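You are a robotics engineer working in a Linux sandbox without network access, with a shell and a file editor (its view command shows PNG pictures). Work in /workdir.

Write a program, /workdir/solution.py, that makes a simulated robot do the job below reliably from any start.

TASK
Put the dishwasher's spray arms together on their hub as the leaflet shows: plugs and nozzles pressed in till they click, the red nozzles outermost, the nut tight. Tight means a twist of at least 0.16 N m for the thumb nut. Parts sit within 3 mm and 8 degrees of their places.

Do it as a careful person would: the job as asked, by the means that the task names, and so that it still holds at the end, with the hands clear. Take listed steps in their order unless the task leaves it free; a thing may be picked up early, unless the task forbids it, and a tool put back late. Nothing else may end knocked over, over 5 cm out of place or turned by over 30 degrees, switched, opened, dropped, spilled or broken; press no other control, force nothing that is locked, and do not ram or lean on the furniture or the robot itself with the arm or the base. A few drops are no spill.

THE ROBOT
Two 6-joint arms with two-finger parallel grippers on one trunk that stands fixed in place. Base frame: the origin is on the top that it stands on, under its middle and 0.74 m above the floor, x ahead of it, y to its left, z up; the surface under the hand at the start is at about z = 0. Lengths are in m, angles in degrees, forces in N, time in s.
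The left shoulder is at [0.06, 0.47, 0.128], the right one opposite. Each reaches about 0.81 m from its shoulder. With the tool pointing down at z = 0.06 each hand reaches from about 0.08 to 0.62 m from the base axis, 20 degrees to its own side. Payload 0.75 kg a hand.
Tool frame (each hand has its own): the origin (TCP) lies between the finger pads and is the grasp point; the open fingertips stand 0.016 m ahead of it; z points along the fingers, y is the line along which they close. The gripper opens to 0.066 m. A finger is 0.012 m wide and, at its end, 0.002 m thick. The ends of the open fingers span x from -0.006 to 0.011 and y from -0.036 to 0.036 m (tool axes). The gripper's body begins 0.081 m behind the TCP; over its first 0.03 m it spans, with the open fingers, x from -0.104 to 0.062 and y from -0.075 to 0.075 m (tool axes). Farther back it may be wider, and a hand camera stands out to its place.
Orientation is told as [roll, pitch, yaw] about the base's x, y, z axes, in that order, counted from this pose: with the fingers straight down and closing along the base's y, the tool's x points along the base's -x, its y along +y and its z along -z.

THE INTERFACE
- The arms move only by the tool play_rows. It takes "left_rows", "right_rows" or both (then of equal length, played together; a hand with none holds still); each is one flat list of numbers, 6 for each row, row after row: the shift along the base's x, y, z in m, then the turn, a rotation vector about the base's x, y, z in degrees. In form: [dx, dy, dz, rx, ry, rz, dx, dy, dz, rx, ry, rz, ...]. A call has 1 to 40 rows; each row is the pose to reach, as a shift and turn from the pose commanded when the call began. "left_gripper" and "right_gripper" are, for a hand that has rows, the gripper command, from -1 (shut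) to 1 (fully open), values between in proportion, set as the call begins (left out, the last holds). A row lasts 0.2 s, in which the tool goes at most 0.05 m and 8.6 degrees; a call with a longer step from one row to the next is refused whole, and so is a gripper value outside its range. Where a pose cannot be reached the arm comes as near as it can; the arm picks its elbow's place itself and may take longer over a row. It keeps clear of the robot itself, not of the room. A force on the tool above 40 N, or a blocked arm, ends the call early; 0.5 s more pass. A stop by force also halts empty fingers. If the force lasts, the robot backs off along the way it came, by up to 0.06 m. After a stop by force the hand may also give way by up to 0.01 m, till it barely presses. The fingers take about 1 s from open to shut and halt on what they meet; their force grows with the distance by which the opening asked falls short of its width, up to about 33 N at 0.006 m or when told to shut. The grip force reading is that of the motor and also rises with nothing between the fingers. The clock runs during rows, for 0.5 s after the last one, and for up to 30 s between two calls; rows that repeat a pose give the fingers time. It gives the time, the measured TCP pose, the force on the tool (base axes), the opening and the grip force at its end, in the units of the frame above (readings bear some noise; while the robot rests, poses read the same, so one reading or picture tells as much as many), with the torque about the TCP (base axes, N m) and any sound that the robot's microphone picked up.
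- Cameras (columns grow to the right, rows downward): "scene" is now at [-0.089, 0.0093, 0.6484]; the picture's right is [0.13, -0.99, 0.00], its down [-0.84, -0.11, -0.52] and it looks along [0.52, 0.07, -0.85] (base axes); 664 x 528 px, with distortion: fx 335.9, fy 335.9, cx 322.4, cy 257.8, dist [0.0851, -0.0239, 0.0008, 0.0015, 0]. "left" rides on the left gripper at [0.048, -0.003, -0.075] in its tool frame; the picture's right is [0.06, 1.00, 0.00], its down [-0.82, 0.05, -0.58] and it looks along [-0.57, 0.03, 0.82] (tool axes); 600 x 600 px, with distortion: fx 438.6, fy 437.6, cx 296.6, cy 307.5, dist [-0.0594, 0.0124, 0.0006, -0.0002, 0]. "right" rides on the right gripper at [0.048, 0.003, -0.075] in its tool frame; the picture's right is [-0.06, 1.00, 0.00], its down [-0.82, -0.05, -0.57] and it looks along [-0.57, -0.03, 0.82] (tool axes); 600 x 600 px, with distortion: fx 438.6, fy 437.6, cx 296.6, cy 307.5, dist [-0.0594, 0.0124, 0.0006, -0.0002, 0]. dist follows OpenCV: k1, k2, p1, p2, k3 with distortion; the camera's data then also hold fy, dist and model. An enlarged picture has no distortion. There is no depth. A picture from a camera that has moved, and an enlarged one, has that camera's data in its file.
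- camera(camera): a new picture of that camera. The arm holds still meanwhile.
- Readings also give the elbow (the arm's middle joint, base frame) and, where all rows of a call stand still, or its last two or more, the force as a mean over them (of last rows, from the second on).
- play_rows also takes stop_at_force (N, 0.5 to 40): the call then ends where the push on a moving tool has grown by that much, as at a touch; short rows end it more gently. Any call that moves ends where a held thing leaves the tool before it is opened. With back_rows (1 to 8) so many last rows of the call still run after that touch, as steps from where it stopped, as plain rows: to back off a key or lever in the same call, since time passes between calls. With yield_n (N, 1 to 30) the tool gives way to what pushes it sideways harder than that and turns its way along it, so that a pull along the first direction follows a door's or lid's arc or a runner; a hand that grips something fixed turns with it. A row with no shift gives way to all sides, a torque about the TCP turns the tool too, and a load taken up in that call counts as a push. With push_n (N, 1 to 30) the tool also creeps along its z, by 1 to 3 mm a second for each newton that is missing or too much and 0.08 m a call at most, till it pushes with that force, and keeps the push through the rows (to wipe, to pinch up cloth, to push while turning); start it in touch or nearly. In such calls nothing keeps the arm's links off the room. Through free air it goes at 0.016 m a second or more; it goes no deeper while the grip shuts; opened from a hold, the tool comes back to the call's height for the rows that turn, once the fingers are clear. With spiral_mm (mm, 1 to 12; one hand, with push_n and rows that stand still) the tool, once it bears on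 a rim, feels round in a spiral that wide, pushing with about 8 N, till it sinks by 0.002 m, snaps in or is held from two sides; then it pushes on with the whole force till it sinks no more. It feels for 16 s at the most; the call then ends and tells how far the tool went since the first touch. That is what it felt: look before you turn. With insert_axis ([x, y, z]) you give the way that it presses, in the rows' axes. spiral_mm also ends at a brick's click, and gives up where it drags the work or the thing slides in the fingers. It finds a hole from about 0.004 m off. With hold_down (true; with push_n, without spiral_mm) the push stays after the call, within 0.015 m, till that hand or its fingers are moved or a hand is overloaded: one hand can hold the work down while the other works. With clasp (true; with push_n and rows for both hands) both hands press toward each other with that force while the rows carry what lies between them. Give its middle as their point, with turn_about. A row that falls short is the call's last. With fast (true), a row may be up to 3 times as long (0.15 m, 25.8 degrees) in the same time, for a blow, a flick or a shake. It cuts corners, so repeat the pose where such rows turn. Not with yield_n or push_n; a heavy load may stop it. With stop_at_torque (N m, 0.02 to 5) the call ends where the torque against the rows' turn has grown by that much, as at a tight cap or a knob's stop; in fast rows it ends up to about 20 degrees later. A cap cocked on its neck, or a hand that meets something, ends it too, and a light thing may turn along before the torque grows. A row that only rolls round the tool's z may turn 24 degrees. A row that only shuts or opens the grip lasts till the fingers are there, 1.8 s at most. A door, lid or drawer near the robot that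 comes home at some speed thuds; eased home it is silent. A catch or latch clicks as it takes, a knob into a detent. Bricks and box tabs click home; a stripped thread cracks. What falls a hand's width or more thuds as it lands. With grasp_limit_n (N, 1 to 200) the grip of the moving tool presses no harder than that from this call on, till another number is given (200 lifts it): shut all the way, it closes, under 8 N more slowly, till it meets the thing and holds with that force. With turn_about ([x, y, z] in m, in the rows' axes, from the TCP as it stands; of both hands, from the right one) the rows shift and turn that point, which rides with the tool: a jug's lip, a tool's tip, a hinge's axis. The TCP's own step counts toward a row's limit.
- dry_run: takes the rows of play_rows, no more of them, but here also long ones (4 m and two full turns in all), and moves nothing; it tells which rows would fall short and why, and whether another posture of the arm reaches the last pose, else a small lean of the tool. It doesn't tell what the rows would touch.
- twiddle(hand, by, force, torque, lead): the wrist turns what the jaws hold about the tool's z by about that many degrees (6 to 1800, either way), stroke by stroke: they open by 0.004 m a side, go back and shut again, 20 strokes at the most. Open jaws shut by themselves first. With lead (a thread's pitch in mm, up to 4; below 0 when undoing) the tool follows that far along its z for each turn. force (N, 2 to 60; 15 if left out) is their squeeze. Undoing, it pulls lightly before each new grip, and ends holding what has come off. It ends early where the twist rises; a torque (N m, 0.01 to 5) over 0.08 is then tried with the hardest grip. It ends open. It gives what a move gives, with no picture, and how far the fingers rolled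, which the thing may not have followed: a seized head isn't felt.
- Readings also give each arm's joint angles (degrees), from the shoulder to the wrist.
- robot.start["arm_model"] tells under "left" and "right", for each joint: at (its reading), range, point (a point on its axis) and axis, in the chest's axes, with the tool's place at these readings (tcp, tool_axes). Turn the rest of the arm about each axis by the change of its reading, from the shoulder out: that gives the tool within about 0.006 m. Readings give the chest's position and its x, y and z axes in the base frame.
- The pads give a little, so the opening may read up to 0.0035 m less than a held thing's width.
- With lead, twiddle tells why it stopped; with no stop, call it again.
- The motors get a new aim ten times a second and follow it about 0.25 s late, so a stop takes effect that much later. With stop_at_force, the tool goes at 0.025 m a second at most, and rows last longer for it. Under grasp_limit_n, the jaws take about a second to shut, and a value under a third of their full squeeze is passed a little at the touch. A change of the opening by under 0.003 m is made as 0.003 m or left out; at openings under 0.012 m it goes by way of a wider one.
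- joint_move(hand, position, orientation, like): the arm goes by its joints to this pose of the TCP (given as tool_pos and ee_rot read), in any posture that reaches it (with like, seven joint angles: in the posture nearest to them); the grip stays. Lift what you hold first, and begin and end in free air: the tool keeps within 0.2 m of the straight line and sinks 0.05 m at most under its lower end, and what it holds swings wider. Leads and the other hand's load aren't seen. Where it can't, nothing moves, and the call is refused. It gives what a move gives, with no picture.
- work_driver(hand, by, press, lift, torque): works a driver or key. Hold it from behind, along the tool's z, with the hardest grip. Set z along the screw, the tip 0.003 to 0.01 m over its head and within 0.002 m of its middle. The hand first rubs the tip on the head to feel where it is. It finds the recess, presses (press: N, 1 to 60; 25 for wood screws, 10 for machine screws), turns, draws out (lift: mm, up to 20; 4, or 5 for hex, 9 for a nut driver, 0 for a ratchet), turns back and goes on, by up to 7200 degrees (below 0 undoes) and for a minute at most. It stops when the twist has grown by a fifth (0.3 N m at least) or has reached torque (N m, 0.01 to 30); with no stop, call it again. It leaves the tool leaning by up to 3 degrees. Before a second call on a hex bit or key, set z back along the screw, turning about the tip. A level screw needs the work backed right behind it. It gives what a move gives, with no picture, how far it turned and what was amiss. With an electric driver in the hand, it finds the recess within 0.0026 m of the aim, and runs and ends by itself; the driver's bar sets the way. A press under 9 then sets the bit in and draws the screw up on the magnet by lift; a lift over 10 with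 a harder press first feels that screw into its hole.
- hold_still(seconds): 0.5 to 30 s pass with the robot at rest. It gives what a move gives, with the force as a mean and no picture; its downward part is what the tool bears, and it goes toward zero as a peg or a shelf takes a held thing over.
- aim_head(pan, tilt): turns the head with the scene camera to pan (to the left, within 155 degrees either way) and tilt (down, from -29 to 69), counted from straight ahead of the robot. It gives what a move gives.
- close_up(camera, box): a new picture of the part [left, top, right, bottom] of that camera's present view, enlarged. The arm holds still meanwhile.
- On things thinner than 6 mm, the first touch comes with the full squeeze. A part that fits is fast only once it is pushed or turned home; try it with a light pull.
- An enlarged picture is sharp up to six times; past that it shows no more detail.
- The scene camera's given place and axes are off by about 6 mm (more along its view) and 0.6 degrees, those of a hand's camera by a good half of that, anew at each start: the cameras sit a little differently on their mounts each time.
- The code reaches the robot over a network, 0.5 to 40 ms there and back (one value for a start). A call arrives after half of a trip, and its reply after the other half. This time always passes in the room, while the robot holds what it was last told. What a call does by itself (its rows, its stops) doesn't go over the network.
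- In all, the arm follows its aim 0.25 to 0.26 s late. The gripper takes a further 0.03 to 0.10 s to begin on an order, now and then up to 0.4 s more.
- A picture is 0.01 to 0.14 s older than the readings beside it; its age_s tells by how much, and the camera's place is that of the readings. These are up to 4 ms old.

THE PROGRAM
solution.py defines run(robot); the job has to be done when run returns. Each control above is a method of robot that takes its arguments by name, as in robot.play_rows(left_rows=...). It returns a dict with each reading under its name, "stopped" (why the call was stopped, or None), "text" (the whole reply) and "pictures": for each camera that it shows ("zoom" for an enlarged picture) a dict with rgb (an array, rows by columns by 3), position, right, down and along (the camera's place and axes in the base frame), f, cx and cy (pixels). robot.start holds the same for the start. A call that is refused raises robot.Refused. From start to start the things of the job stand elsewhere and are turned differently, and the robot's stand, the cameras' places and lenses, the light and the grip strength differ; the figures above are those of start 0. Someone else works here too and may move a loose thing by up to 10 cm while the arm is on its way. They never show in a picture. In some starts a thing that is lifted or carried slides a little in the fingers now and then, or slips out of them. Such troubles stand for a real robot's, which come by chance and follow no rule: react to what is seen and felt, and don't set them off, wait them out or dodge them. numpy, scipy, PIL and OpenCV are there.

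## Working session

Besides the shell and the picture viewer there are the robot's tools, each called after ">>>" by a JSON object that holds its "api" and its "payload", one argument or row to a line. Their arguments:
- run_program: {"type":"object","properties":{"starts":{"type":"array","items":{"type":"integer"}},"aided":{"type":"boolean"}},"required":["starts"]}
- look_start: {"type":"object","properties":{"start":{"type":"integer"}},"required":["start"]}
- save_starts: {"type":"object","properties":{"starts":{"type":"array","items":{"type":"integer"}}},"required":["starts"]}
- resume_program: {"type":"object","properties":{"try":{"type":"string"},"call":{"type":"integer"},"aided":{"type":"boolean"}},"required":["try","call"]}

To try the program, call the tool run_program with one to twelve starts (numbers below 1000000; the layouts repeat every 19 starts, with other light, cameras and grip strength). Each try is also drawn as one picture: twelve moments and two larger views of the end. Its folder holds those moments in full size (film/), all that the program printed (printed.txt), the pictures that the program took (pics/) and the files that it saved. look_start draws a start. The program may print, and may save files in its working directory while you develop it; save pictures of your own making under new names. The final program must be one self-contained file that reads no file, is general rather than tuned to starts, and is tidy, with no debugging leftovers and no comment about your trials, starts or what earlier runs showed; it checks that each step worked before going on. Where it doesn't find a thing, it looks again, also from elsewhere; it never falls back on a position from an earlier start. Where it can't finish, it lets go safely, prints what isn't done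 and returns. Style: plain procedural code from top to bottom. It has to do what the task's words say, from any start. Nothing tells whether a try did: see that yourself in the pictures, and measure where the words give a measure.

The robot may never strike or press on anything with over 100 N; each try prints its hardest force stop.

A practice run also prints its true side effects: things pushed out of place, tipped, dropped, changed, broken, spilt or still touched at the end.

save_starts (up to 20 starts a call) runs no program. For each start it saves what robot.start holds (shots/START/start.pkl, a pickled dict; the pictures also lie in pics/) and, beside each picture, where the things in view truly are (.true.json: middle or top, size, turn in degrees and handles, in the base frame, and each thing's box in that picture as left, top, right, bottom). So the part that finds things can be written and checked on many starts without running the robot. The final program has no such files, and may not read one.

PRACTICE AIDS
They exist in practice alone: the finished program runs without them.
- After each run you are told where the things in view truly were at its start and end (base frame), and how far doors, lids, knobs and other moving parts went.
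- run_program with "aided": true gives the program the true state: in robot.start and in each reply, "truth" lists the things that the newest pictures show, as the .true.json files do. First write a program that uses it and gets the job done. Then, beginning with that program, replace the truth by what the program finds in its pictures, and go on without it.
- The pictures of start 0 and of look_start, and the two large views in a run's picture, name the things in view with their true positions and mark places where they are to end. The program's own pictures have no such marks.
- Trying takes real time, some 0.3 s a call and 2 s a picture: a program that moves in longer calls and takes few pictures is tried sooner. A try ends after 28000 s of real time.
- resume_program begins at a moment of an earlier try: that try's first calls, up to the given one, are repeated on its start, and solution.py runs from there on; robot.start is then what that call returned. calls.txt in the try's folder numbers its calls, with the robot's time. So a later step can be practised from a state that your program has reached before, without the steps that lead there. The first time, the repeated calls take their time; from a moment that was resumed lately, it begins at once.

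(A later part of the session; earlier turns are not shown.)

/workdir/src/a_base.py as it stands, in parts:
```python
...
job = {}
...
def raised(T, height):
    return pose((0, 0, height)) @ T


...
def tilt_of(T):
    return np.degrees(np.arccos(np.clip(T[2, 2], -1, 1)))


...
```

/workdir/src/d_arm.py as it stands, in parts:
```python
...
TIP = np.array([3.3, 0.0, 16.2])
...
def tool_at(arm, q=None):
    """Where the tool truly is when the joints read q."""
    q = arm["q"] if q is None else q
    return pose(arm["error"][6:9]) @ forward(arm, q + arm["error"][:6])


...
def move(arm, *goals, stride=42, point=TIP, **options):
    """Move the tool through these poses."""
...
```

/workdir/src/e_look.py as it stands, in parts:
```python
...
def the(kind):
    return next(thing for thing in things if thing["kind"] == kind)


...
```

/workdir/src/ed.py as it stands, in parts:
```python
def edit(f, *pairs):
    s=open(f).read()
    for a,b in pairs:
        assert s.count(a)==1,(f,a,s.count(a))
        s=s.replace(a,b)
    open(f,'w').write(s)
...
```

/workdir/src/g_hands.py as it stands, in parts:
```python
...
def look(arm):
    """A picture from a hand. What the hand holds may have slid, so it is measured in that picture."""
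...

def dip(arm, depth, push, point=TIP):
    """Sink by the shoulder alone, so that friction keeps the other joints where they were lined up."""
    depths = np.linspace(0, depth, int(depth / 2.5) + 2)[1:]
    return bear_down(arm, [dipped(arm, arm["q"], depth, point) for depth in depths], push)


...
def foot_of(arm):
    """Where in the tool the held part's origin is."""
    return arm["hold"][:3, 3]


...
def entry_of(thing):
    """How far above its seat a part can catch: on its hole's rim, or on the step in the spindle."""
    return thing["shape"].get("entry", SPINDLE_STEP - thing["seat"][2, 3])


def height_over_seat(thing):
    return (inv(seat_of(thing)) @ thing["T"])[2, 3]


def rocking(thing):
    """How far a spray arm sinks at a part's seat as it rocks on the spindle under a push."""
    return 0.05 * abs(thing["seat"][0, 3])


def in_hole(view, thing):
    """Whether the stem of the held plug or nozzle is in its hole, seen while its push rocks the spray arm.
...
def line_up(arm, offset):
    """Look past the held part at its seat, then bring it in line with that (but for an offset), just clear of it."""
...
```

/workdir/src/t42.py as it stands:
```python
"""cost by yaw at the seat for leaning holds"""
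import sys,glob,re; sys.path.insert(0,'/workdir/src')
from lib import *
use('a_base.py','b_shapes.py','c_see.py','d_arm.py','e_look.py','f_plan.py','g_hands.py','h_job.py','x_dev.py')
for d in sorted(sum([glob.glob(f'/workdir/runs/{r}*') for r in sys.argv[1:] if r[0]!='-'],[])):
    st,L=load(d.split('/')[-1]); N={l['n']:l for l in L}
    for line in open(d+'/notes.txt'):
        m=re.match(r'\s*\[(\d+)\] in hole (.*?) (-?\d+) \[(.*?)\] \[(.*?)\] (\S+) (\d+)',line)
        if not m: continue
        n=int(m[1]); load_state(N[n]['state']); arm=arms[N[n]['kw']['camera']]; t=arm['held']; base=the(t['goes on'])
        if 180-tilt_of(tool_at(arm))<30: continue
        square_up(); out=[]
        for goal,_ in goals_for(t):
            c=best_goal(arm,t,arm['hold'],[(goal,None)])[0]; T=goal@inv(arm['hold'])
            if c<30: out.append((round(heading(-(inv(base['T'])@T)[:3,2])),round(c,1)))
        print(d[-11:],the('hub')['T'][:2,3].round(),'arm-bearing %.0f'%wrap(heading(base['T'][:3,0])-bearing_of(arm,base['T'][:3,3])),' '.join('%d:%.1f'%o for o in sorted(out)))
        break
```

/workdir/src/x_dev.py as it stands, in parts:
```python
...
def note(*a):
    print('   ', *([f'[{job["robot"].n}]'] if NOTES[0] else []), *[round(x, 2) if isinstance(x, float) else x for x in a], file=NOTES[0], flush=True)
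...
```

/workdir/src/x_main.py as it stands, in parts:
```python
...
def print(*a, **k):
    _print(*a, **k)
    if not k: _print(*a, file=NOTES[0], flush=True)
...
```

```bash
cd /workdir/src; python3 - <<'E'
import sys; sys.path.insert(0,'/workdir/src')
from ed import edit
edit('g_hands.py',("def dip(arm, depth, push, point=TIP):","def dip(arm, depth, push, point=TIP, stride=2.5):"),("int(depth / 2.5) + 2","int(depth / stride) + 2"))
E
cat > x_e6.py <<'E'

_start_in = start_in
def start_in(arm):
    thing = arm["held"]
    if "nozzle" in thing["kind"] and abs(thing["seat"][0, 3]) > 60 and tilt_of(tool_at(arm)) > 150 and not thing.get("exp"):
        thing["exp"] = 1
        variants = [(s, o) for s in (2.5, 0.6) for o in (0, 0.6)] * 2
        for k in np.random.default_rng(job["robot"].n).permutation(8)[:6]:
            stride, out = variants[k]
            line_up(arm, the("narrow arm")["T"][:3, 0] * np.sign(thing["seat"][0, 3]) * out)
            hover, job["clicked"] = tool_at(arm), False
            dip(arm, height_over_seat(thing) - entry_of(thing) + rocking(thing) + 4, 0, foot_of(arm), stride)
            dip(arm, 4, 3, foot_of(arm))
            if job["clicked"]:
                return
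            ok = in_hole(look(arm), thing)
            note("trial", int(abs(thing["seat"][0, 3])), stride, out, ok)
            move(arm, raised(hover, 6), stride=8)
    _start_in(arm)
E
./mk.sh a_base.py b_shapes.py c_see.py d_arm.py e_look.py f_plan.py g_hands.py h_job.py x_dev.py x_e6.py x_main.py; python3 t42.py 034 | head -3
```

```text
034_start19 [257. -15.] arm-bearing -92 -63:12.8 -48:28.1
034_start21 [277. -39.] arm-bearing 79 -180:8.0 -165:8.0 45:27.8 60:16.9 75:8.9 105:5.7 120:4.8 135:6.0 150:6.7 165:7.0
034_start22 [278. -32.] arm-bearing -96 -92:20.3 -77:8.0 -62:13.3 -47:25.6
```

>>> {"api": "run_program", "payload": {
  "starts": [20,24,26,28,31,33,35,32,34,19,23,30],
  "aided": false
}}

```text
start 20: the program ran to its end; ended at 1295 s after 812 calls; force stops 0; side effects: none; picture: runs/035_start20/film.png
truly, at the start (base frame, m): spray arm hub middle [0.335, 0.046, 0.073], turned 170.0 degrees; bearing ring middle [0.285, 0.231, 0.01], turned -90.0 degrees; wide wash arm middle [0.355, 0.394, 0.019], turned 0.0 degrees; spacer bush middle [0.414, 0.234, 0.015], turned 28.0 degrees; narrow rinse arm middle [0.355, 0.309, 0.016], turned 0.0 degrees; flush plug middle [0.452, -0.208, 0.017], turned -93.0 degrees; flush plug middle [0.448, -0.288, 0.017], turned -93.0 degrees; white nozzle middle [0.267, -0.198, 0.018], turned -93.0 degrees; white nozzle middle [0.263, -0.278, 0.018], turned -93.0 degrees; white nozzle middle [0.349, -0.362, 0.018], turned -93.0 degrees; white nozzle middle [0.357, -0.203, 0.018], turned -93.0 degrees; red nozzle middle [0.272, -0.41, 0.014], turned -112.0 degrees; red nozzle middle [0.353, -0.282, 0.018], turned -93.0 degrees; thumb nut middle [0.444, -0.367, 0.015], turned -93.0 degrees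; nozzle tray middle [0.363, -0.288, 0.007], turned -93.0 degrees; spray arm tray middle [0.355, 0.319, 0.006], turned -90.0 degrees
truly, at the end (base frame, m): spray arm hub middle [0.281, -0.04, 0.073], turned 169.0 degrees; bearing ring middle [0.281, -0.04, 0.055], turned 167.0 degrees; wide wash arm middle [0.281, -0.041, 0.073], turned -28.0 degrees; spacer bush middle [0.281, -0.04, 0.097], turned -16.0 degrees; narrow rinse arm middle [0.281, -0.04, 0.118], turned -15.0 degrees; flush plug middle [0.177, 0.015, 0.082], turned -61.0 degrees; flush plug middle [0.385, -0.096, 0.082], turned -60.0 degrees; white nozzle middle [0.327, -0.053, 0.129], turned -76.0 degrees; white nozzle middle [0.235, -0.028, 0.129], turned -62.0 degrees; white nozzle middle [0.362, -0.063, 0.129], turned -31.0 degrees; white nozzle middle [0.2, -0.018, 0.129], turned -20.0 degrees; red nozzle middle [0.397, -0.072, 0.128], turned -101.0 degrees; red nozzle middle [0.166, -0.008, 0.129], turned -48.0 degrees; thumb nut middle [0.281, -0.04, 0.141], turned -36.0 degrees; blue t-shirt middle [0.478, -0.557, 0.049], its own corners (two of the hem, then the upper outer ends) [[0.596, -0.56, 0.007], [0.453, -0.571, 0.006], [0.593, -0.492, 0.006], [0.551, -0.621, 0.006]], the middle of its top edge [0.341, -0.534, 0.009], 12% lying open; laundry basket middle [0.475, -0.554, 0.04], turned -90.0 degrees
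The spray arms are put together.
calls 812 sim 1295.2 real 2388

start 24: the program ran to its end; ended at 1414 s after 867 calls; force stops 0; side effects: none; picture: runs/035_start24/film.png
truly, at the start (base frame, m): spray arm hub middle [0.352, -0.008, 0.073], turned -134.0 degrees; bearing ring middle [0.27, 0.189, 0.01], turned -85.0 degrees; wide wash arm middle [0.325, 0.357, 0.019], turned 5.0 degrees; spacer bush middle [0.442, 0.231, 0.015], turned -167.0 degrees; narrow rinse arm middle [0.333, 0.273, 0.016], turned 5.0 degrees; flush plug middle [0.483, -0.243, 0.017], turned -91.0 degrees; flush plug middle [0.482, -0.323, 0.017], turned -91.0 degrees; white nozzle middle [0.298, -0.241, 0.018], turned -91.0 degrees; white nozzle middle [0.297, -0.321, 0.018], turned -91.0 degrees; white nozzle middle [0.386, -0.402, 0.018], turned -91.0 degrees; white nozzle middle [0.388, -0.242, 0.018], turned -91.0 degrees; red nozzle middle [0.274, -0.43, 0.014], turned 151.0 degrees; red nozzle middle [0.387, -0.322, 0.018], turned -91.0 degrees; thumb nut middle [0.481, -0.403, 0.015], turned -91.0 degrees; nozzle tray middle [0.397, -0.327, 0.007], turned -91.0 degrees; spray arm tray middle [0.332, 0.283, 0.006], turned -85.0 degrees
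truly, at the end (base frame, m): spray arm hub middle [0.255, -0.041, 0.073], turned -135.0 degrees; bearing ring middle [0.256, -0.041, 0.055], turned 167.0 degrees; wide wash arm middle [0.256, -0.042, 0.073], turned -33.0 degrees; spacer bush middle [0.255, -0.041, 0.097], turned 148.0 degrees; narrow rinse arm middle [0.255, -0.041, 0.118], turned -24.0 degrees; flush plug middle [0.157, 0.024, 0.082], turned -34.0 degrees; flush plug middle [0.354, -0.107, 0.082], turned -63.0 degrees; white nozzle middle [0.211, -0.021, 0.13], turned -69.0 degrees; white nozzle middle [0.299, -0.061, 0.129], turned -55.0 degrees; white nozzle middle [0.332, -0.076, 0.129], turned -31.0 degrees; white nozzle middle [0.179, -0.006, 0.129], turned -70.0 degrees; red nozzle middle [0.364, -0.091, 0.129], turned 64.0 degrees; red nozzle middle [0.146, 0.008, 0.129], turned -39.0 degrees; thumb nut middle [0.255, -0.041, 0.141], turned -24.0 degrees; blue t-shirt middle [0.478, -0.607, 0.049], its own corners (two of the hem, then the upper outer ends) [[0.596, -0.61, 0.007], [0.453, -0.621, 0.006], [0.593, -0.542, 0.006], [0.551, -0.671, 0.006]], the middle of its top edge [0.341, -0.584, 0.009], 12% lying open; nozzle tray middle [0.397, -0.327, 0.007], turned -91.0 degrees
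Trying again, as the left hand's views do not agree.
The spray arms are put together.
calls 867 sim 1414.2 real 2480

start 26: the program ran to its end; ended at 1424 s after 881 calls; force stops 0; side effects: none; picture: runs/035_start26/film.png
truly, at the start (base frame, m): spray arm hub middle [0.403, 0.025, 0.073], turned -40.0 degrees; bearing ring middle [0.274, 0.24, 0.01], turned -91.0 degrees; wide wash arm middle [0.348, 0.401, 0.019], turned -1.0 degrees; spacer bush middle [0.415, 0.258, 0.015], turned -47.0 degrees; narrow rinse arm middle [0.346, 0.316, 0.016], turned -1.0 degrees; flush plug middle [0.42, -0.196, 0.017], turned -90.0 degrees; flush plug middle [0.42, -0.276, 0.017], turned -90.0 degrees; white nozzle middle [0.235, -0.197, 0.018], turned -90.0 degrees; white nozzle middle [0.235, -0.277, 0.018], turned -90.0 degrees; white nozzle middle [0.326, -0.357, 0.018], turned -90.0 degrees; white nozzle middle [0.325, -0.197, 0.018], turned -90.0 degrees; red nozzle middle [0.244, -0.406, 0.014], turned 165.0 degrees; red nozzle middle [0.325, -0.277, 0.018], turned -90.0 degrees; thumb nut middle [0.421, -0.356, 0.015], turned -90.0 degrees; nozzle tray middle [0.335, -0.282, 0.007], turned -90.0 degrees; blue t-shirt middle [0.478, -0.556, 0.049], its own corners (two of the hem, then the upper outer ends) [[0.596, -0.56, 0.007], [0.453, -0.571, 0.006], [0.594, -0.492, 0.006], [0.552, -0.62, 0.006]], the middle of its top edge [0.341, -0.534, 0.009], 12% lying open
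truly, at the end (base frame, m): spray arm hub middle [0.268, -0.047, 0.073], turned -45.0 degrees; bearing ring middle [0.268, -0.047, 0.055], turned -133.0 degrees; wide wash arm middle [0.268, -0.046, 0.073], turned -24.0 degrees; spacer bush middle [0.268, -0.047, 0.097], turned -69.0 degrees; narrow rinse arm middle [0.267, -0.047, 0.118], turned -10.0 degrees; flush plug middle [0.16, 0.001, 0.082], turned -56.0 degrees; flush plug middle [0.376, -0.094, 0.082], turned -55.0 degrees; white nozzle middle [0.22, -0.039, 0.129], turned -70.0 degrees; white nozzle middle [0.315, -0.055, 0.129], turned -61.0 degrees; white nozzle middle [0.35, -0.061, 0.129], turned -25.0 degrees; white nozzle middle [0.185, -0.033, 0.129], turned 3.0 degrees; red nozzle middle [0.386, -0.066, 0.129], turned -55.0 degrees; red nozzle middle [0.149, -0.027, 0.129], turned -42.0 degrees; thumb nut middle [0.268, -0.047, 0.141], turned -34.0 degrees; blue t-shirt middle [0.478, -0.556, 0.049], its own corners (two of the hem, then the upper outer ends) [[0.596, -0.56, 0.007], [0.453, -0.571, 0.006], [0.594, -0.492, 0.006], [0.552, -0.62, 0.006]], the middle of its top edge [0.341, -0.534, 0.009], 12% lying open; laundry basket middle [0.475, -0.554, 0.04], turned -90.0 degrees
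The spray arms are put together.
calls 881 sim 1423.7 real 2607

start 28: the program ran to its end; ended at 1349 s after 827 calls; force stops 0; side effects: none; picture: runs/035_start28/film.png
truly, at the start (base frame, m): spray arm hub middle [0.329, 0.008, 0.073], turned -165.0 degrees; bearing ring middle [0.265, 0.241, 0.01], turned -90.0 degrees; wide wash arm middle [0.336, 0.403, 0.019], turned 0.0 degrees; spacer bush middle [0.468, 0.229, 0.015], turned 98.0 degrees; narrow rinse arm middle [0.335, 0.318, 0.016], turned 0.0 degrees; flush plug middle [0.415, -0.183, 0.017], turned -88.0 degrees; flush plug middle [0.419, -0.263, 0.017], turned -88.0 degrees; white nozzle middle [0.231, -0.191, 0.018], turned -88.0 degrees; white nozzle middle [0.234, -0.271, 0.018], turned -88.0 degrees; white nozzle middle [0.327, -0.347, 0.018], turned -88.0 degrees; white nozzle middle [0.32, -0.187, 0.018], turned -88.0 degrees; red nozzle middle [0.214, -0.349, 0.014], turned -63.0 degrees; red nozzle middle [0.324, -0.267, 0.018], turned -88.0 degrees; thumb nut middle [0.422, -0.343, 0.015], turned -88.0 degrees; nozzle tray middle [0.334, -0.271, 0.007], turned -88.0 degrees; spray arm tray middle [0.335, 0.328, 0.006], turned -90.0 degrees
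truly, at the end (base frame, m): spray arm hub middle [0.28, -0.039, 0.073], turned -166.0 degrees; bearing ring middle [0.281, -0.039, 0.055], turned -59.0 degrees; wide wash arm middle [0.281, -0.039, 0.073], turned -29.0 degrees; spacer bush middle [0.28, -0.039, 0.097], turned 36.0 degrees; narrow rinse arm middle [0.28, -0.039, 0.118], turned -32.0 degrees; flush plug middle [0.178, 0.019, 0.082], turned -73.0 degrees; flush plug middle [0.383, -0.097, 0.082], turned -58.0 degrees; white nozzle middle [0.321, -0.064, 0.129], turned -89.0 degrees; white nozzle middle [0.239, -0.013, 0.129], turned -71.0 degrees; white nozzle middle [0.209, 0.006, 0.129], turned -44.0 degrees; white nozzle middle [0.351, -0.083, 0.129], turned 1.0 degrees; red nozzle middle [0.382, -0.102, 0.129], turned -105.0 degrees; red nozzle middle [0.178, 0.025, 0.129], turned -74.0 degrees; thumb nut middle [0.28, -0.039, 0.141], turned -49.0 degrees; blue t-shirt middle [0.478, -0.557, 0.049], its own corners (two of the hem, then the upper outer ends) [[0.596, -0.56, 0.007], [0.453, -0.571, 0.006], [0.593, -0.492, 0.006], [0.551, -0.621, 0.006]], the middle of its top edge [0.341, -0.534, 0.009], 12% lying open; laundry basket middle [0.475, -0.554, 0.04], turned -90.0 degrees
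The spray arms are put together.
calls 827 sim 1349.2 real 2465

start 31: the program ran to its end; ended at 1495 s after 922 calls; force stops 0; side effects: none; picture: runs/035_start31/film.png
truly, at the start (base frame, m): spray arm hub middle [0.404, 0.017, 0.073], turned 14.0 degrees; bearing ring middle [0.285, 0.23, 0.01], turned -89.0 degrees; wide wash arm middle [0.352, 0.395, 0.019], turned 1.0 degrees; spacer bush middle [0.377, 0.199, 0.015], turned -157.0 degrees; narrow rinse arm middle [0.353, 0.31, 0.016], turned 1.0 degrees; flush plug middle [0.419, -0.196, 0.017], turned -88.0 degrees; flush plug middle [0.422, -0.276, 0.017], turned -88.0 degrees; white nozzle middle [0.234, -0.203, 0.018], turned -88.0 degrees; white nozzle middle [0.237, -0.282, 0.018], turned -88.0 degrees; white nozzle middle [0.33, -0.359, 0.018], turned -88.0 degrees; white nozzle middle [0.324, -0.199, 0.018], turned -88.0 degrees; red nozzle middle [0.191, -0.337, 0.014], turned -98.0 degrees; red nozzle middle [0.327, -0.279, 0.018], turned -88.0 degrees; thumb nut middle [0.425, -0.356, 0.015], turned -88.0 degrees; nozzle tray middle [0.337, -0.284, 0.007], turned -88.0 degrees; spray arm tray middle [0.353, 0.32, 0.006], turned -89.0 degrees
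truly, at the end (base frame, m): spray arm hub middle [0.273, -0.045, 0.073], turned 13.0 degrees; bearing ring middle [0.273, -0.044, 0.055], turned 174.0 degrees; wide wash arm middle [0.273, -0.044, 0.073], turned -36.0 degrees; spacer bush middle [0.272, -0.044, 0.097], turned -147.0 degrees; narrow rinse arm middle [0.272, -0.044, 0.118], turned -36.0 degrees; flush plug middle [0.177, 0.025, 0.082], turned -79.0 degrees; flush plug middle [0.368, -0.114, 0.082], turned -63.0 degrees; white nozzle middle [0.311, -0.072, 0.129], turned -92.0 degrees; white nozzle middle [0.204, 0.005, 0.129], turned -73.0 degrees; white nozzle middle [0.233, -0.016, 0.129], turned -48.0 degrees; white nozzle middle [0.34, -0.093, 0.129], turned -139.0 degrees; red nozzle middle [0.37, -0.114, 0.129], turned -150.0 degrees; red nozzle middle [0.175, 0.026, 0.129], turned -66.0 degrees; thumb nut middle [0.273, -0.045, 0.141], turned -56.0 degrees; blue t-shirt middle [0.478, -0.557, 0.049], its own corners (two of the hem, then the upper outer ends) [[0.596, -0.56, 0.007], [0.453, -0.571, 0.006], [0.593, -0.492, 0.006], [0.551, -0.621, 0.006]], the middle of its top edge [0.341, -0.534, 0.009], 12% lying open; spray arm tray middle [0.353, 0.32, 0.006], turned -89.0 degrees
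Trying again, as the right arm did not get to where it was sent.
Trying again, as there is no way to look past the white nozzle as it is held.
The spray arms are put together.
calls 922 sim 1495.1 real 2820

start 33: the program ran to its end; ended at 1310 s after 797 calls; force stops 0; side effects: none; picture: runs/035_start33/film.png
truly, at the start (base frame, m): spray arm hub middle [0.296, -0.104, 0.073], turned 111.0 degrees; bearing ring middle [0.246, 0.139, 0.01], turned -86.0 degrees; wide wash arm middle [0.303, 0.307, 0.019], turned 4.0 degrees; spacer bush middle [0.439, 0.154, 0.015], turned -38.0 degrees; narrow rinse arm middle [0.31, 0.223, 0.016], turned 4.0 degrees; flush plug middle [0.44, -0.306, 0.017], turned -90.0 degrees; flush plug middle [0.44, -0.386, 0.017], turned -90.0 degrees; white nozzle middle [0.255, -0.306, 0.018], turned -90.0 degrees; white nozzle middle [0.255, -0.386, 0.018], turned -90.0 degrees; white nozzle middle [0.345, -0.466, 0.018], turned -90.0 degrees; white nozzle middle [0.345, -0.306, 0.018], turned -90.0 degrees; red nozzle middle [0.229, -0.577, 0.009], turned -131.0 degrees; red nozzle middle [0.345, -0.386, 0.018], turned -90.0 degrees; thumb nut middle [0.44, -0.466, 0.015], turned -90.0 degrees; nozzle tray middle [0.355, -0.391, 0.007], turned -90.0 degrees; spray arm tray middle [0.309, 0.233, 0.006], turned -86.0 degrees
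truly, at the end (base frame, m): spray arm hub middle [0.267, -0.047, 0.073], turned 109.0 degrees; bearing ring middle [0.267, -0.047, 0.055], turned -160.0 degrees; wide wash arm middle [0.267, -0.047, 0.073], turned 150.0 degrees; spacer bush middle [0.267, -0.047, 0.097], turned -52.0 degrees; narrow rinse arm middle [0.267, -0.047, 0.118], turned -35.0 degrees; flush plug middle [0.165, 0.012, 0.082], turned -61.0 degrees; flush plug middle [0.369, -0.106, 0.082], turned -44.0 degrees; white nozzle middle [0.198, 0.001, 0.129], turned -156.0 degrees; white nozzle middle [0.336, -0.095, 0.129], turned -48.0 degrees; white nozzle middle [0.227, -0.02, 0.129], turned -34.0 degrees; white nozzle middle [0.306, -0.074, 0.129], turned -65.0 degrees; red nozzle middle [0.365, -0.115, 0.129], turned -84.0 degrees; red nozzle middle [0.168, 0.021, 0.129], turned -49.0 degrees; thumb nut middle [0.267, -0.047, 0.141], turned -25.0 degrees; nozzle tray middle [0.355, -0.391, 0.007], turned -90.0 degrees; blue t-shirt middle [0.478, -0.657, 0.049], its own corners (two of the hem, then the upper outer ends) [[0.596, -0.66, 0.007], [0.453, -0.671, 0.006], [0.593, -0.592, 0.006], [0.551, -0.721, 0.006]], the middle of its top edge [0.341, -0.634, 0.009], 12% lying open
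The spray arms are put together.
calls 797 sim 1309.8 real 2424

start 35: the program ran to its end; ended at 1308 s after 803 calls; force stops 0; side effects: none; picture: runs/035_start35/film.png
truly, at the start (base frame, m): spray arm hub middle [0.333, -0.019, 0.073], turned -4.0 degrees; bearing ring middle [0.289, 0.232, 0.01], turned -88.0 degrees; wide wash arm middle [0.353, 0.397, 0.019], turned 2.0 degrees; spacer bush middle [0.438, 0.218, 0.015], turned -3.0 degrees; narrow rinse arm middle [0.356, 0.312, 0.016], turned 2.0 degrees; flush plug middle [0.451, -0.203, 0.017], turned -88.0 degrees; flush plug middle [0.454, -0.283, 0.017], turned -88.0 degrees; white nozzle middle [0.266, -0.21, 0.018], turned -88.0 degrees; white nozzle middle [0.269, -0.29, 0.018], turned -88.0 degrees; white nozzle middle [0.362, -0.367, 0.018], turned -88.0 degrees; white nozzle middle [0.356, -0.207, 0.018], turned -88.0 degrees; red nozzle middle [0.245, -0.334, 0.014], turned -70.0 degrees; red nozzle middle [0.359, -0.287, 0.018], turned -88.0 degrees; thumb nut middle [0.456, -0.363, 0.015], turned -88.0 degrees; nozzle tray middle [0.369, -0.292, 0.007], turned -88.0 degrees; spray arm tray middle [0.356, 0.322, 0.006], turned -88.0 degrees
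truly, at the end (base frame, m): spray arm hub middle [0.286, -0.048, 0.073], turned -8.0 degrees; bearing ring middle [0.286, -0.047, 0.055], turned -40.0 degrees; wide wash arm middle [0.285, -0.047, 0.073], turned -25.0 degrees; spacer bush middle [0.285, -0.048, 0.097], turned -42.0 degrees; narrow rinse arm middle [0.285, -0.047, 0.118], turned 150.0 degrees; flush plug middle [0.178, 0.003, 0.082], turned -55.0 degrees; flush plug middle [0.392, -0.097, 0.082], turned -53.0 degrees; white nozzle middle [0.243, -0.024, 0.129], turned -72.0 degrees; white nozzle middle [0.327, -0.071, 0.129], turned -68.0 degrees; white nozzle middle [0.358, -0.089, 0.129], turned -22.0 degrees; white nozzle middle [0.212, -0.006, 0.129], turned -23.0 degrees; red nozzle middle [0.389, -0.107, 0.128], turned -104.0 degrees; red nozzle middle [0.181, 0.012, 0.129], turned -62.0 degrees; thumb nut middle [0.286, -0.048, 0.141], turned -18.0 degrees; blue t-shirt middle [0.478, -0.557, 0.049], its own corners (two of the hem, then the upper outer ends) [[0.596, -0.56, 0.007], [0.453, -0.571, 0.006], [0.593, -0.492, 0.006], [0.551, -0.621, 0.006]], the middle of its top edge [0.341, -0.534, 0.009], 12% lying open; laundry basket middle [0.475, -0.554, 0.04], turned -90.0 degrees
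The spray arms are put together.
calls 803 sim 1307.5 real 2539

start 32: the program ran to its end; ended at 1293 s after 776 calls; force stops 0; side effects: none; picture: runs/035_start32/film.png
truly, at the start (base frame, m): spray arm hub middle [0.309, 0.037, 0.073], turned -87.0 degrees; bearing ring middle [0.27, 0.243, 0.01], turned -87.0 degrees; wide wash arm middle [0.333, 0.409, 0.019], turned 3.0 degrees; spacer bush middle [0.391, 0.267, 0.015], turned 19.0 degrees; narrow rinse arm middle [0.337, 0.324, 0.016], turned 3.0 degrees; flush plug middle [0.43, -0.169, 0.017], turned -79.0 degrees; flush plug middle [0.446, -0.247, 0.017], turned -79.0 degrees; white nozzle middle [0.248, -0.205, 0.018], turned -79.0 degrees; white nozzle middle [0.264, -0.284, 0.018], turned -79.0 degrees; white nozzle middle [0.368, -0.344, 0.018], turned -79.0 degrees; white nozzle middle [0.337, -0.187, 0.018], turned -79.0 degrees; red nozzle middle [0.235, -0.383, 0.014], turned 84.0 degrees; red nozzle middle [0.352, -0.266, 0.018], turned -79.0 degrees; thumb nut middle [0.461, -0.325, 0.015], turned -79.0 degrees; nozzle tray middle [0.363, -0.269, 0.007], turned -79.0 degrees; spray arm tray middle [0.336, 0.334, 0.006], turned -87.0 degrees
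truly, at the end (base frame, m): spray arm hub middle [0.267, -0.037, 0.073], turned -86.0 degrees; bearing ring middle [0.267, -0.037, 0.055], turned -44.0 degrees; wide wash arm middle [0.267, -0.037, 0.073], turned -33.0 degrees; spacer bush middle [0.267, -0.036, 0.097], turned -32.0 degrees; narrow rinse arm middle [0.267, -0.037, 0.118], turned -41.0 degrees; flush plug middle [0.168, 0.027, 0.082], turned -67.0 degrees; flush plug middle [0.367, -0.1, 0.082], turned -51.0 degrees; white nozzle middle [0.33, -0.091, 0.129], turned -102.0 degrees; white nozzle middle [0.23, -0.005, 0.129], turned -74.0 degrees; white nozzle middle [0.303, -0.068, 0.129], turned -60.0 degrees; white nozzle middle [0.203, 0.018, 0.129], turned -140.0 degrees; red nozzle middle [0.357, -0.115, 0.129], turned -68.0 degrees; red nozzle middle [0.176, 0.042, 0.129], turned -54.0 degrees; thumb nut middle [0.267, -0.037, 0.141], turned -38.0 degrees; blue t-shirt middle [0.478, -0.557, 0.049], its own corners (two of the hem, then the upper outer ends) [[0.596, -0.56, 0.007], [0.453, -0.571, 0.006], [0.593, -0.492, 0.006], [0.551, -0.621, 0.006]], the middle of its top edge [0.341, -0.534, 0.009], 12% lying open; laundry basket middle [0.475, -0.554, 0.04], turned -90.0 degrees
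The spray arms are put together.
calls 776 sim 1292.8 real 2359

start 34: the program ran to its end; ended at 1239 s after 761 calls; force stops 0; side effects: none; picture: runs/035_start34/film.png
truly, at the start (base frame, m): spray arm hub middle [0.348, 0.021, 0.073], turned -163.0 degrees; bearing ring middle [0.285, 0.281, 0.01], turned -90.0 degrees; wide wash arm middle [0.355, 0.444, 0.019], turned 0.0 degrees; spacer bush middle [0.392, 0.247, 0.015], turned -134.0 degrees; narrow rinse arm middle [0.355, 0.359, 0.016], turned 0.0 degrees; flush plug middle [0.451, -0.157, 0.017], turned -91.0 degrees; flush plug middle [0.449, -0.237, 0.017], turned -91.0 degrees; white nozzle middle [0.266, -0.153, 0.018], turned -91.0 degrees; white nozzle middle [0.264, -0.233, 0.018], turned -91.0 degrees; white nozzle middle [0.352, -0.315, 0.018], turned -91.0 degrees; white nozzle middle [0.356, -0.155, 0.018], turned -91.0 degrees; red nozzle middle [0.224, -0.303, 0.014], turned -110.0 degrees; red nozzle middle [0.354, -0.235, 0.018], turned -91.0 degrees; thumb nut middle [0.447, -0.317, 0.015], turned -91.0 degrees; nozzle tray middle [0.364, -0.241, 0.007], turned -91.0 degrees; blue t-shirt middle [0.478, -0.507, 0.049], its own corners (two of the hem, then the upper outer ends) [[0.596, -0.51, 0.007], [0.453, -0.521, 0.006], [0.593, -0.442, 0.006], [0.551, -0.571, 0.006]], the middle of its top edge [0.341, -0.484, 0.009], 12% lying open
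truly, at the end (base frame, m): spray arm hub middle [0.262, -0.001, 0.073], turned -160.0 degrees; bearing ring middle [0.262, -0.001, 0.055], turned -74.0 degrees; wide wash arm middle [0.261, -0.001, 0.073], turned -29.0 degrees; spacer bush middle [0.262, -0.001, 0.097], turned -113.0 degrees; narrow rinse arm middle [0.261, -0.001, 0.118], turned -23.0 degrees; flush plug middle [0.158, 0.056, 0.082], turned -44.0 degrees; flush plug middle [0.365, -0.057, 0.082], turned -58.0 degrees; white nozzle middle [0.184, 0.032, 0.129], turned -83.0 degrees; white nozzle middle [0.217, 0.018, 0.129], turned -68.0 degrees; white nozzle middle [0.339, -0.034, 0.129], turned -24.0 degrees; white nozzle middle [0.305, -0.019, 0.129], turned -127.0 degrees; red nozzle middle [0.371, -0.048, 0.129], turned -96.0 degrees; red nozzle middle [0.151, 0.046, 0.129], turned -41.0 degrees; thumb nut middle [0.262, -0.001, 0.141], turned -12.0 degrees; blue t-shirt middle [0.478, -0.507, 0.049], its own corners (two of the hem, then the upper outer ends) [[0.596, -0.51, 0.007], [0.453, -0.521, 0.006], [0.593, -0.442, 0.006], [0.551, -0.571, 0.006]], the middle of its top edge [0.341, -0.484, 0.009], 12% lying open; laundry basket middle [0.475, -0.504, 0.04], turned -90.0 degrees
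Trying again, as the nut is not where it was.
The spray arms are put together.
calls 761 sim 1238.7 real 2335

start 19: the program ran to its end; ended at 1405 s after 832 calls; force stops 0; side effects: none; picture: runs/035_start19/film.png
truly, at the start (base frame, m): spray arm hub middle [0.319, 0.113, 0.073], turned -174.0 degrees; bearing ring middle [0.259, 0.286, 0.01], turned -92.0 degrees; wide wash arm middle [0.335, 0.447, 0.019], turned -2.0 degrees; spacer bush middle [0.398, 0.28, 0.015], turned 166.0 degrees; narrow rinse arm middle [0.332, 0.362, 0.016], turned -2.0 degrees; flush plug middle [0.438, -0.138, 0.017], turned -84.0 degrees; flush plug middle [0.446, -0.218, 0.017], turned -84.0 degrees; white nozzle middle [0.254, -0.157, 0.018], turned -84.0 degrees; white nozzle middle [0.262, -0.237, 0.018], turned -84.0 degrees; white nozzle middle [0.36, -0.307, 0.018], turned -84.0 degrees; white nozzle middle [0.344, -0.148, 0.018], turned -84.0 degrees; red nozzle middle [0.261, -0.369, 0.014], turned -179.0 degrees; red nozzle middle [0.352, -0.228, 0.018], turned -84.0 degrees; thumb nut middle [0.455, -0.297, 0.015], turned -84.0 degrees; nozzle tray middle [0.362, -0.231, 0.007], turned -84.0 degrees; spray arm tray middle [0.332, 0.372, 0.006], turned -92.0 degrees
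truly, at the end (base frame, m): spray arm hub middle [0.245, -0.004, 0.073], turned -172.0 degrees; bearing ring middle [0.245, -0.004, 0.055], turned -62.0 degrees; wide wash arm middle [0.245, -0.004, 0.073], turned -15.0 degrees; spacer bush middle [0.245, -0.004, 0.097], turned 134.0 degrees; narrow rinse arm middle [0.245, -0.004, 0.118], turned 144.0 degrees; flush plug middle [0.131, 0.026, 0.082], turned -50.0 degrees; flush plug middle [0.359, -0.034, 0.082], turned -36.0 degrees; white nozzle middle [0.206, 0.024, 0.129], turned -90.0 degrees; white nozzle middle [0.177, 0.045, 0.129], turned -74.0 degrees; white nozzle middle [0.313, -0.053, 0.129], turned -75.0 degrees; white nozzle middle [0.284, -0.032, 0.129], turned -117.0 degrees; red nozzle middle [0.342, -0.074, 0.129], turned -123.0 degrees; red nozzle middle [0.147, 0.066, 0.129], turned -42.0 degrees; thumb nut middle [0.245, -0.004, 0.141], turned -62.0 degrees; blue t-shirt middle [0.478, -0.507, 0.049], its own corners (two of the hem, then the upper outer ends) [[0.596, -0.51, 0.007], [0.453, -0.521, 0.006], [0.593, -0.442, 0.006], [0.551, -0.571, 0.006]], the middle of its top edge [0.341, -0.484, 0.009], 12% lying open; spray arm tray middle [0.332, 0.372, 0.006], turned -92.0 degrees
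Trying again, as the narrow arm is not where it was.
The spray arms are put together.
calls 832 sim 1405.4 real 2643

start 23: the program ran to its end; ended at 1314 s after 812 calls; force stops 0; side effects: none; picture: runs/035_start23/film.png
truly, at the start (base frame, m): spray arm hub middle [0.384, -0.026, 0.073], turned -23.0 degrees; bearing ring middle [0.281, 0.188, 0.01], turned -82.0 degrees; wide wash arm middle [0.326, 0.36, 0.019], turned 8.0 degrees; spacer bush middle [0.429, 0.181, 0.015], turned -13.0 degrees; narrow rinse arm middle [0.339, 0.276, 0.016], turned 8.0 degrees; flush plug middle [0.46, -0.242, 0.017], turned -87.0 degrees; flush plug middle [0.464, -0.322, 0.017], turned -87.0 degrees; white nozzle middle [0.275, -0.25, 0.018], turned -87.0 degrees; white nozzle middle [0.279, -0.33, 0.018], turned -87.0 degrees; white nozzle middle [0.373, -0.406, 0.018], turned -87.0 degrees; white nozzle middle [0.365, -0.246, 0.018], turned -87.0 degrees; red nozzle middle [0.173, -0.379, 0.009], turned -116.0 degrees; red nozzle middle [0.369, -0.326, 0.018], turned -87.0 degrees; thumb nut middle [0.468, -0.402, 0.015], turned -87.0 degrees; nozzle tray middle [0.379, -0.331, 0.007], turned -87.0 degrees; spray arm tray middle [0.337, 0.286, 0.006], turned -82.0 degrees
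truly, at the end (base frame, m): spray arm hub middle [0.254, -0.029, 0.073], turned -32.0 degrees; bearing ring middle [0.254, -0.029, 0.055], turned 154.0 degrees; wide wash arm middle [0.254, -0.03, 0.073], turned -35.0 degrees; spacer bush middle [0.254, -0.029, 0.097], turned -31.0 degrees; narrow rinse arm middle [0.253, -0.029, 0.118], turned -31.0 degrees; flush plug middle [0.158, 0.039, 0.082], turned -62.0 degrees; flush plug middle [0.35, -0.098, 0.082], turned -62.0 degrees; white nozzle middle [0.326, -0.072, 0.129], turned -71.0 degrees; white nozzle middle [0.181, 0.014, 0.129], turned -63.0 degrees; white nozzle middle [0.295, -0.054, 0.129], turned -43.0 degrees; white nozzle middle [0.212, -0.005, 0.129], turned -72.0 degrees; red nozzle middle [0.356, -0.09, 0.129], turned -89.0 degrees; red nozzle middle [0.15, 0.032, 0.129], turned -61.0 degrees; thumb nut middle [0.254, -0.029, 0.141], turned -41.0 degrees; blue t-shirt middle [0.478, -0.607, 0.049], its own corners (two of the hem, then the upper outer ends) [[0.596, -0.61, 0.007], [0.453, -0.621, 0.006], [0.593, -0.542, 0.006], [0.551, -0.671, 0.006]], the middle of its top edge [0.341, -0.584, 0.009], 12% lying open; nozzle tray middle [0.379, -0.331, 0.007], turned -87.0 degrees
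The spray arms are put together.
calls 812 sim 1314.1 real 2526

start 30: the program ran to its end; ended at 1334 s after 826 calls; force stops 0; side effects: none; picture: runs/035_start30/film.png
truly, at the start (base frame, m): spray arm hub middle [0.393, -0.054, 0.073], turned -106.0 degrees; bearing ring middle [0.25, 0.125, 0.01], turned -88.0 degrees; wide wash arm middle [0.316, 0.29, 0.019], turned 2.0 degrees; spacer bush middle [0.382, 0.109, 0.015], turned -150.0 degrees; narrow rinse arm middle [0.318, 0.205, 0.016], turned 2.0 degrees; flush plug middle [0.445, -0.294, 0.017], turned -90.0 degrees; flush plug middle [0.445, -0.374, 0.017], turned -90.0 degrees; white nozzle middle [0.26, -0.294, 0.018], turned -90.0 degrees; white nozzle middle [0.26, -0.374, 0.018], turned -90.0 degrees; white nozzle middle [0.35, -0.454, 0.018], turned -90.0 degrees; white nozzle middle [0.35, -0.294, 0.018], turned -90.0 degrees; red nozzle middle [0.266, -0.498, 0.014], turned 60.0 degrees; red nozzle middle [0.35, -0.374, 0.018], turned -90.0 degrees; thumb nut middle [0.445, -0.454, 0.015], turned -90.0 degrees; nozzle tray middle [0.36, -0.379, 0.007], turned -90.0 degrees; spray arm tray middle [0.318, 0.215, 0.006], turned -88.0 degrees
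truly, at the end (base frame, m): spray arm hub middle [0.264, -0.034, 0.073], turned -106.0 degrees; bearing ring middle [0.264, -0.034, 0.055], turned -60.0 degrees; wide wash arm middle [0.264, -0.034, 0.073], turned -30.0 degrees; spacer bush middle [0.264, -0.034, 0.097], turned 180.0 degrees; narrow rinse arm middle [0.264, -0.034, 0.118], turned -37.0 degrees; flush plug middle [0.162, 0.026, 0.082], turned -45.0 degrees; flush plug middle [0.366, -0.094, 0.082], turned -43.0 degrees; white nozzle middle [0.226, -0.005, 0.129], turned -68.0 degrees; white nozzle middle [0.331, -0.085, 0.129], turned -37.0 degrees; white nozzle middle [0.302, -0.063, 0.129], turned -38.0 degrees; white nozzle middle [0.197, 0.017, 0.129], turned -66.0 degrees; red nozzle middle [0.36, -0.106, 0.129], turned -113.0 degrees; red nozzle middle [0.168, 0.039, 0.129], turned -51.0 degrees; thumb nut middle [0.264, -0.034, 0.141], turned -37.0 degrees; nozzle tray middle [0.36, -0.379, 0.007], turned -90.0 degrees; blue t-shirt middle [0.478, -0.656, 0.049], its own corners (two of the hem, then the upper outer ends) [[0.596, -0.66, 0.007], [0.453, -0.671, 0.006], [0.594, -0.592, 0.006], [0.552, -0.72, 0.006]], the middle of its top edge [0.341, -0.634, 0.009], 12% lying open
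The spray arms are put together.
calls 826 sim 1333.6 real 2506
```

```bash
cd /workdir; mkdir -p bak/035; cp -r src/*.py src/*.sh bak/035/; cat runs/035_*/notes.txt | grep trial | awk '{k=$3" "$4" "$5; n[k]++; if($6=="True") o[k]++} END{for(k in n) print k, o[k]"/"n[k]}' | sort; cd src; python3 t41.py -l 035 | sed 's/  */ /g' | cut -c1-170
```

```text
119 0.6 0 8/13
119 0.6 0.6 9/12
119 2.5 0 3/6
119 2.5 0.6 6/11
120 0.6 0 5/7
120 0.6 0.6 6/8
120 2.5 0 3/5
120 2.5 0.6 6/10
83 0.6 0 13/16
83 0.6 0.6 10/14
83 2.5 0 13/14
83 2.5 0.6 18/20
84 0.6 0 13/21
84 0.6 0.6 17/18
84 2.5 0 17/22
84 2.5 0.6 16/19
035_start19 810 -119 lean 44 from 117 tilt [ 0. -0.02] [-0.3 -0.3 12.7] [ 0. -1. 2.] [ 0.3 -0.4 -1. ] | foot [0.1 0.1 5.5] roll 0.0 rock -3.4 spin 0.4 0.88 170
035_start20 767 120 lean 44 from -77 tilt [0.01 0.02] [ 0.4 -0.1 14.1] [0.1 0.7 2.7] [-0.1 -0. 0. ] | foot [ 0.2 -0. 6.4] roll -0.1 rock 3.4 spin -0.1 0.76 124
035_start23 780 119 lean 53 from -62 tilt [0.01 0.02] [-0.3 0.3 13.5] [-0.5 0.4 3.1] [-0.5 0.7 1.9] | foot [-0.1 -1.8 9.1] roll 0.2 rock 3.7 spin 1.2 0.88 214
035_start23 790 119 lean 53 from -46 tilt [0. 0.02] [-0.6 -0.2 14.3] [0.4 0.2 2.8] [ 0.4 -1. -1.6] | foot [ 0.3 -0.2 5.7] roll 0.4 rock 3.7 spin -0.5 0.95 264
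035_start24 843 120 lean 44 from -59 tilt [-0.01 0.03] [-0.7 0.1 14. ] [-0.2 0.8 2.9] [-0.2 -0.2 -1. ] | foot [ 0.2 -0.2 6.3] roll -0.2 rock 3.7 spin 0.1 0.89 180
035_start26 848 120 lean 44 from -74 tilt [0.01 0.02] [-0. -0.4 16. ] [-0. 1.5 3.5] [-0. 1.8 2.1] | foot [-0.1 -7.7 9.5] roll -0.2 rock 3.6 spin 4.6 0.9 177
035_start26 859 120 lean 44 from -58 tilt [0.01 0.02] [-0.6 0.1 14.2] [0.5 0.2 1.6] [ 0.4 -0.6 -2.2] | foot [-0. 0.1 4.8] roll 0.1 rock 3.6 spin -0.5 0.97 224
035_start28 805 120 lean 43 from -59 tilt [-0. 0.04] [ 0.3 -0.1 13.6] [-0.2 0.2 1.6] [-0.4 -0.5 -2.2] | foot [0.1 0.1 4.8] roll -0.1 rock 3.6 spin -0.2 0.9 180
035_start30 806 120 lean 45 from -59 tilt [-0. 0.03] [ 0. 0.1 13. ] [-0.2 0.6 1.3] [-0.3 0.9 -1.2] | foot [ 0.2 -0.1 5.4] roll 0.1 rock 3.4 spin 0.4 0.94 187
035_start31 879 120 lean 45 from -60 tilt [0. 0.02] [ 0.3 0.3 14.3] [0.3 1. 3.7] [0. 1.1 2.7] | foot [ 0.4 2.8 10. ] roll -0.2 rock 3.8 spin -0.9 0.81 189
035_start31 889 119 lean 45 from -60 tilt [-0.01 0.02] [ 0.6 0.1 13.6] [0.7 1. 3.3] [0.8 1.4 2.5] | foot [ 0.2 -1.4 9.7] roll -0.1 rock 4.0 spin 1.4 0.85 186
035_start31 898 119 lean 44 from -60 tilt [-0.01 0.02] [-0.5 0.5 14.4] [0.2 0.7 2.6] [ 0.3 -0. -0.9] | foot [ 0.4 -0. 6.1] roll -0.0 rock 3.7 spin -0.2 0.81 179
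035_start32 745 120 lean 44 from -60 tilt [-0.01 0.02] [ 0.3 0.5 14. ] [-0. 1.8 2.8] [0.4 2.3 2.4] | foot [-0.1 -2. 9.4] roll -0.0 rock 3.6 spin 2.0 0.9 162
035_start32 755 120 lean 44 from -60 tilt [-0. 0.02] [-0.2 -0.3 14.1] [0.5 0.2 1.3] [ 0.5 0.4 -2.2] | foot [0.2 0.1 5.2] roll 0.0 rock 3.8 spin 0.2 0.87 145
035_start33 735 119 lean 44 from -60 tilt [-0.01 0.02] [-0.3 -0.1 13.3] [-0.1 1.2 4.1] [-0.2 1.2 2.6] | foot [0.1 2. 9.6] roll -0.7 rock 3.7 spin -0.2 0.92 190
035_start33 749 119 lean 45 from -60 tilt [-0. 0.01] [ 0.3 0.2 14.7] [0.1 1.3 4.1] [0.4 0.8 3.2] | foot [-0.6 2.6 9.7] roll -0.6 rock 3.6 spin -0.9 0.9 195
035_start33 759 119 lean 44 from -60 tilt [-0.01 0.03] [-0. 0. 14.2] [0. 1. 3.6] [-0.2 0.7 2.9] | foot [-0.7 -2.5 9.7] roll -0.5 rock 3.6 spin 1.5 0.9 190
035_start33 772 119 lean 44 from -60 tilt [-0.03 0.02] [-0.6 -0.6 13.2] [0.8 0.2 3. ] [ 0.8 -0.2 -0.5] | foot [ 0.4 -0.1 6.1] roll -0.4 rock 3.5 spin -0.0 0.93 180
035_start34 737 120 lean 44 from -61 tilt [-0.01 0.02] [ 0.2 -0.1 13.2] [0.1 0.6 3.6] [-0.1 -0.9 -0.8] | foot [0. 0.1 5.9] roll 0.2 rock 3.5 spin -0.5 0.82 166
035_start35 757 -120 lean 44 from 118 tilt [ 0. -0.02] [-0.1 -0.3 14.1] [ 0. -1.6 3.2] [-0.1 -2.3 2.5] | foot [-0.4 -4.6 10. ] roll 0.0 rock -3.8 spin -1.1 0.92 202
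035_start35 766 -120 lean 44 from 119 tilt [-0.01 -0.03] [ 0.4 -0.2 12.9] [-0.7 -0.4 1.7] [-0.9 -0.1 -1.5] | foot [-0.2 -0. 5.6] roll 0.1 rock -3.4 spin -0.1 0.93 192
```

```bash
cd /workdir/src; python3 t41.py 035 > /tmp/t41b.txt; python3 - <<'E'
import re,numpy as np
np.set_printoptions(precision=2,suppress=True)
R=[]
for l in list(open('/tmp/t41.txt'))+list(open('/tmp/t41b.txt')):
    a=[np.array(x.split(),float) for x in re.findall(r'\[(.*?)\]',l)]; w=l.split()
    x=int(w[2]); lean=int(w[4])
    if int(w[-1])<25 or abs(x)<60 or abs(x) in (117,118): continue
    s=np.sign(x); ok=np.hypot(*a[4][:2])<1.5 and a[4][2]<8.9
    R.append([ok,s*a[1][0],a[1][1],abs(x),lean,s*a[2][0],a[2][1]])
R=np.array(R,float)
for name,c,edges in (('out',1,[-2,-.4,-.1,.2,.5,.8,2]),('y',2,[-2,-.5,-.25,0,.25,2])):
    for a,b in zip(edges,edges[1:]):
        m=(R[:,c]>=a)&(R[:,c]<b); print(name,a,b,m.sum(),R[m,0].mean().round(2))
E
cd ../runs; for s in 24 31 34 19; do echo "--- $s"; grep -B7 -A1 "Trying" 035_start$s/notes.txt | grep -v survey | cut -c1-260; done
```

```text
out -2 -0.4 26 0.85
out -0.4 -0.1 47 0.7
out -0.1 0.2 110 0.74
out 0.2 0.5 110 0.6
out 0.5 0.8 69 0.71
out 0.8 2 47 0.94
y -2 -0.5 39 0.74
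y -0.5 -0.25 111 0.69
y -0.25 0 83 0.78
y 0 0.25 121 0.7
y 0.25 2 55 0.71
--- 24
    [28] calibrated right [  1.26  -0.17   0.2   -3.95  -0.28   3.79  -4.77 -13.85   0.01   0.64  -2.82  -2.04  -0.42   0.25   0.4 ] [1.13 1.33 1.2  1.43 1.35 1.24 1.47 1.54 1.64 1.55 1.42 1.7  1.3  1.3  1.73 0.81 1.05 2.12 1.44 1.92 1.62 1.38 2.91 1.68 1.8  1
    [28] == calibrated: call 28 t 54.5
    [30] spot hub [ 0.3  -0.04  0.12] [ 0.01 -0.   -0.  ] 0.96 347
    [32] spindle right 13.6 [-66.51 -20.43   0.  ]
    [38] spot hub [1.41 0.16 0.32] [0.04 0.07 0.  ] 0.96 374
    [57] calibrated left [-5.95 -0.32 -0.19  2.67  1.5   3.5   7.42 30.03 -0.92  2.65  2.06  0.84 -0.15 -0.23  0.06] [1.47 1.42 1.45 1.3  1.51 1.5  1.59 1.83 1.54 2.67 3.14 2.74 4.95 1.81 1.65]
Trying again, as the left hand's views do not agree.
    [57] == trouble: call 57 t 115.3
--- 31
    [425] grip white nozzle right 1.46 (np.float64(11.999999999999972), array([-46.17,   3.54, 126.83,  -0.62,  61.63,  -2.6 ]))
    [427] spot white nozzle [-1.35 -0.76  0.9 ] [ 0.27 -0.25 -0.  ] 0.88 69
    [429] spot white nozzle [ 0.11  0.14 -0.22] [ 0.11 -0.09  0.  ] 0.9 71
    [431] settle 0 0.45 -0.2
    [432] width 15.4 16.94 [-0.07  0.43  0.2 ]
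    [435] hold [-0.12  0.23  0.99  0.85  0.3   0.18] 0.96 48 (0, 0, 0)
    [435] spot narrow arm [-0.16  0.82  0.11] [-0.48 -0.35 -0.14] 0.91 182
Trying again, as the right arm did not get to where it was sent.
    [436] == trouble: call 436 t 682.1
--
    [443] turn narrow arm -4.5 0.28
    [443] turn wide arm -4.5 0.23
Trying again, as there is no way to look past the white nozzle as it is held.
    [443] == trouble: call 443 t 688.0
--- 34
    [223] stage 0 [-0.02 -0.46  0.84]
    [228] spot hub [ 1.1  -0.75 -1.07] [ 0.33  0.09 -0.  ] 0.9 204
    [228] inspect narrow arm [-0.95  1.14  1.95  0.56 -0.15 -0.06] 0.96 326
    [228] == narrow arm: call 228 t 421.2
    [228] grip nut right 0.8 (np.float64(0.0), array([-22.18,  21.06, 101.26,   1.97,  58.1 , -23.98]))
    [231] spot nut [0.04 0.75 1.34] [ 0.09 -0.07  0.  ] 0.99 96
    [233] spot nut [0. 0. 0.] [-0.  0. -0.] 0.0 None
Trying again, as the nut is not where it was.
    [233] == trouble: call 233 t 431.2
--- 19
    [212] stage 0 [ 0.48 -0.13  0.66]
    [217] spot hub [ 0.1   0.06 -2.6 ] [ 0.54 -0.27  0.  ] 0.84 242
    [217] inspect spacer [-0.04  0.21  0.86 -0.08 -0.66 -0.  ] 0.97 103
    [217] == spacer: call 217 t 402.2
    [217] grip narrow arm left 1.23 (np.float64(0.0), array([ 21.73,   3.19, 128.62,  -0.88,  49.31,  17.77]))
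    [219] spot narrow arm [ 0.32 -0.   -0.04] [-0.36 -0.4  -0.07] 0.92 228
    [221] spot narrow arm [0. 0. 0.] [ 0. -0. -0.] 0.0 None
Trying again, as the narrow arm is not where it was.
    [221] == trouble: call 221 t 409.2
```

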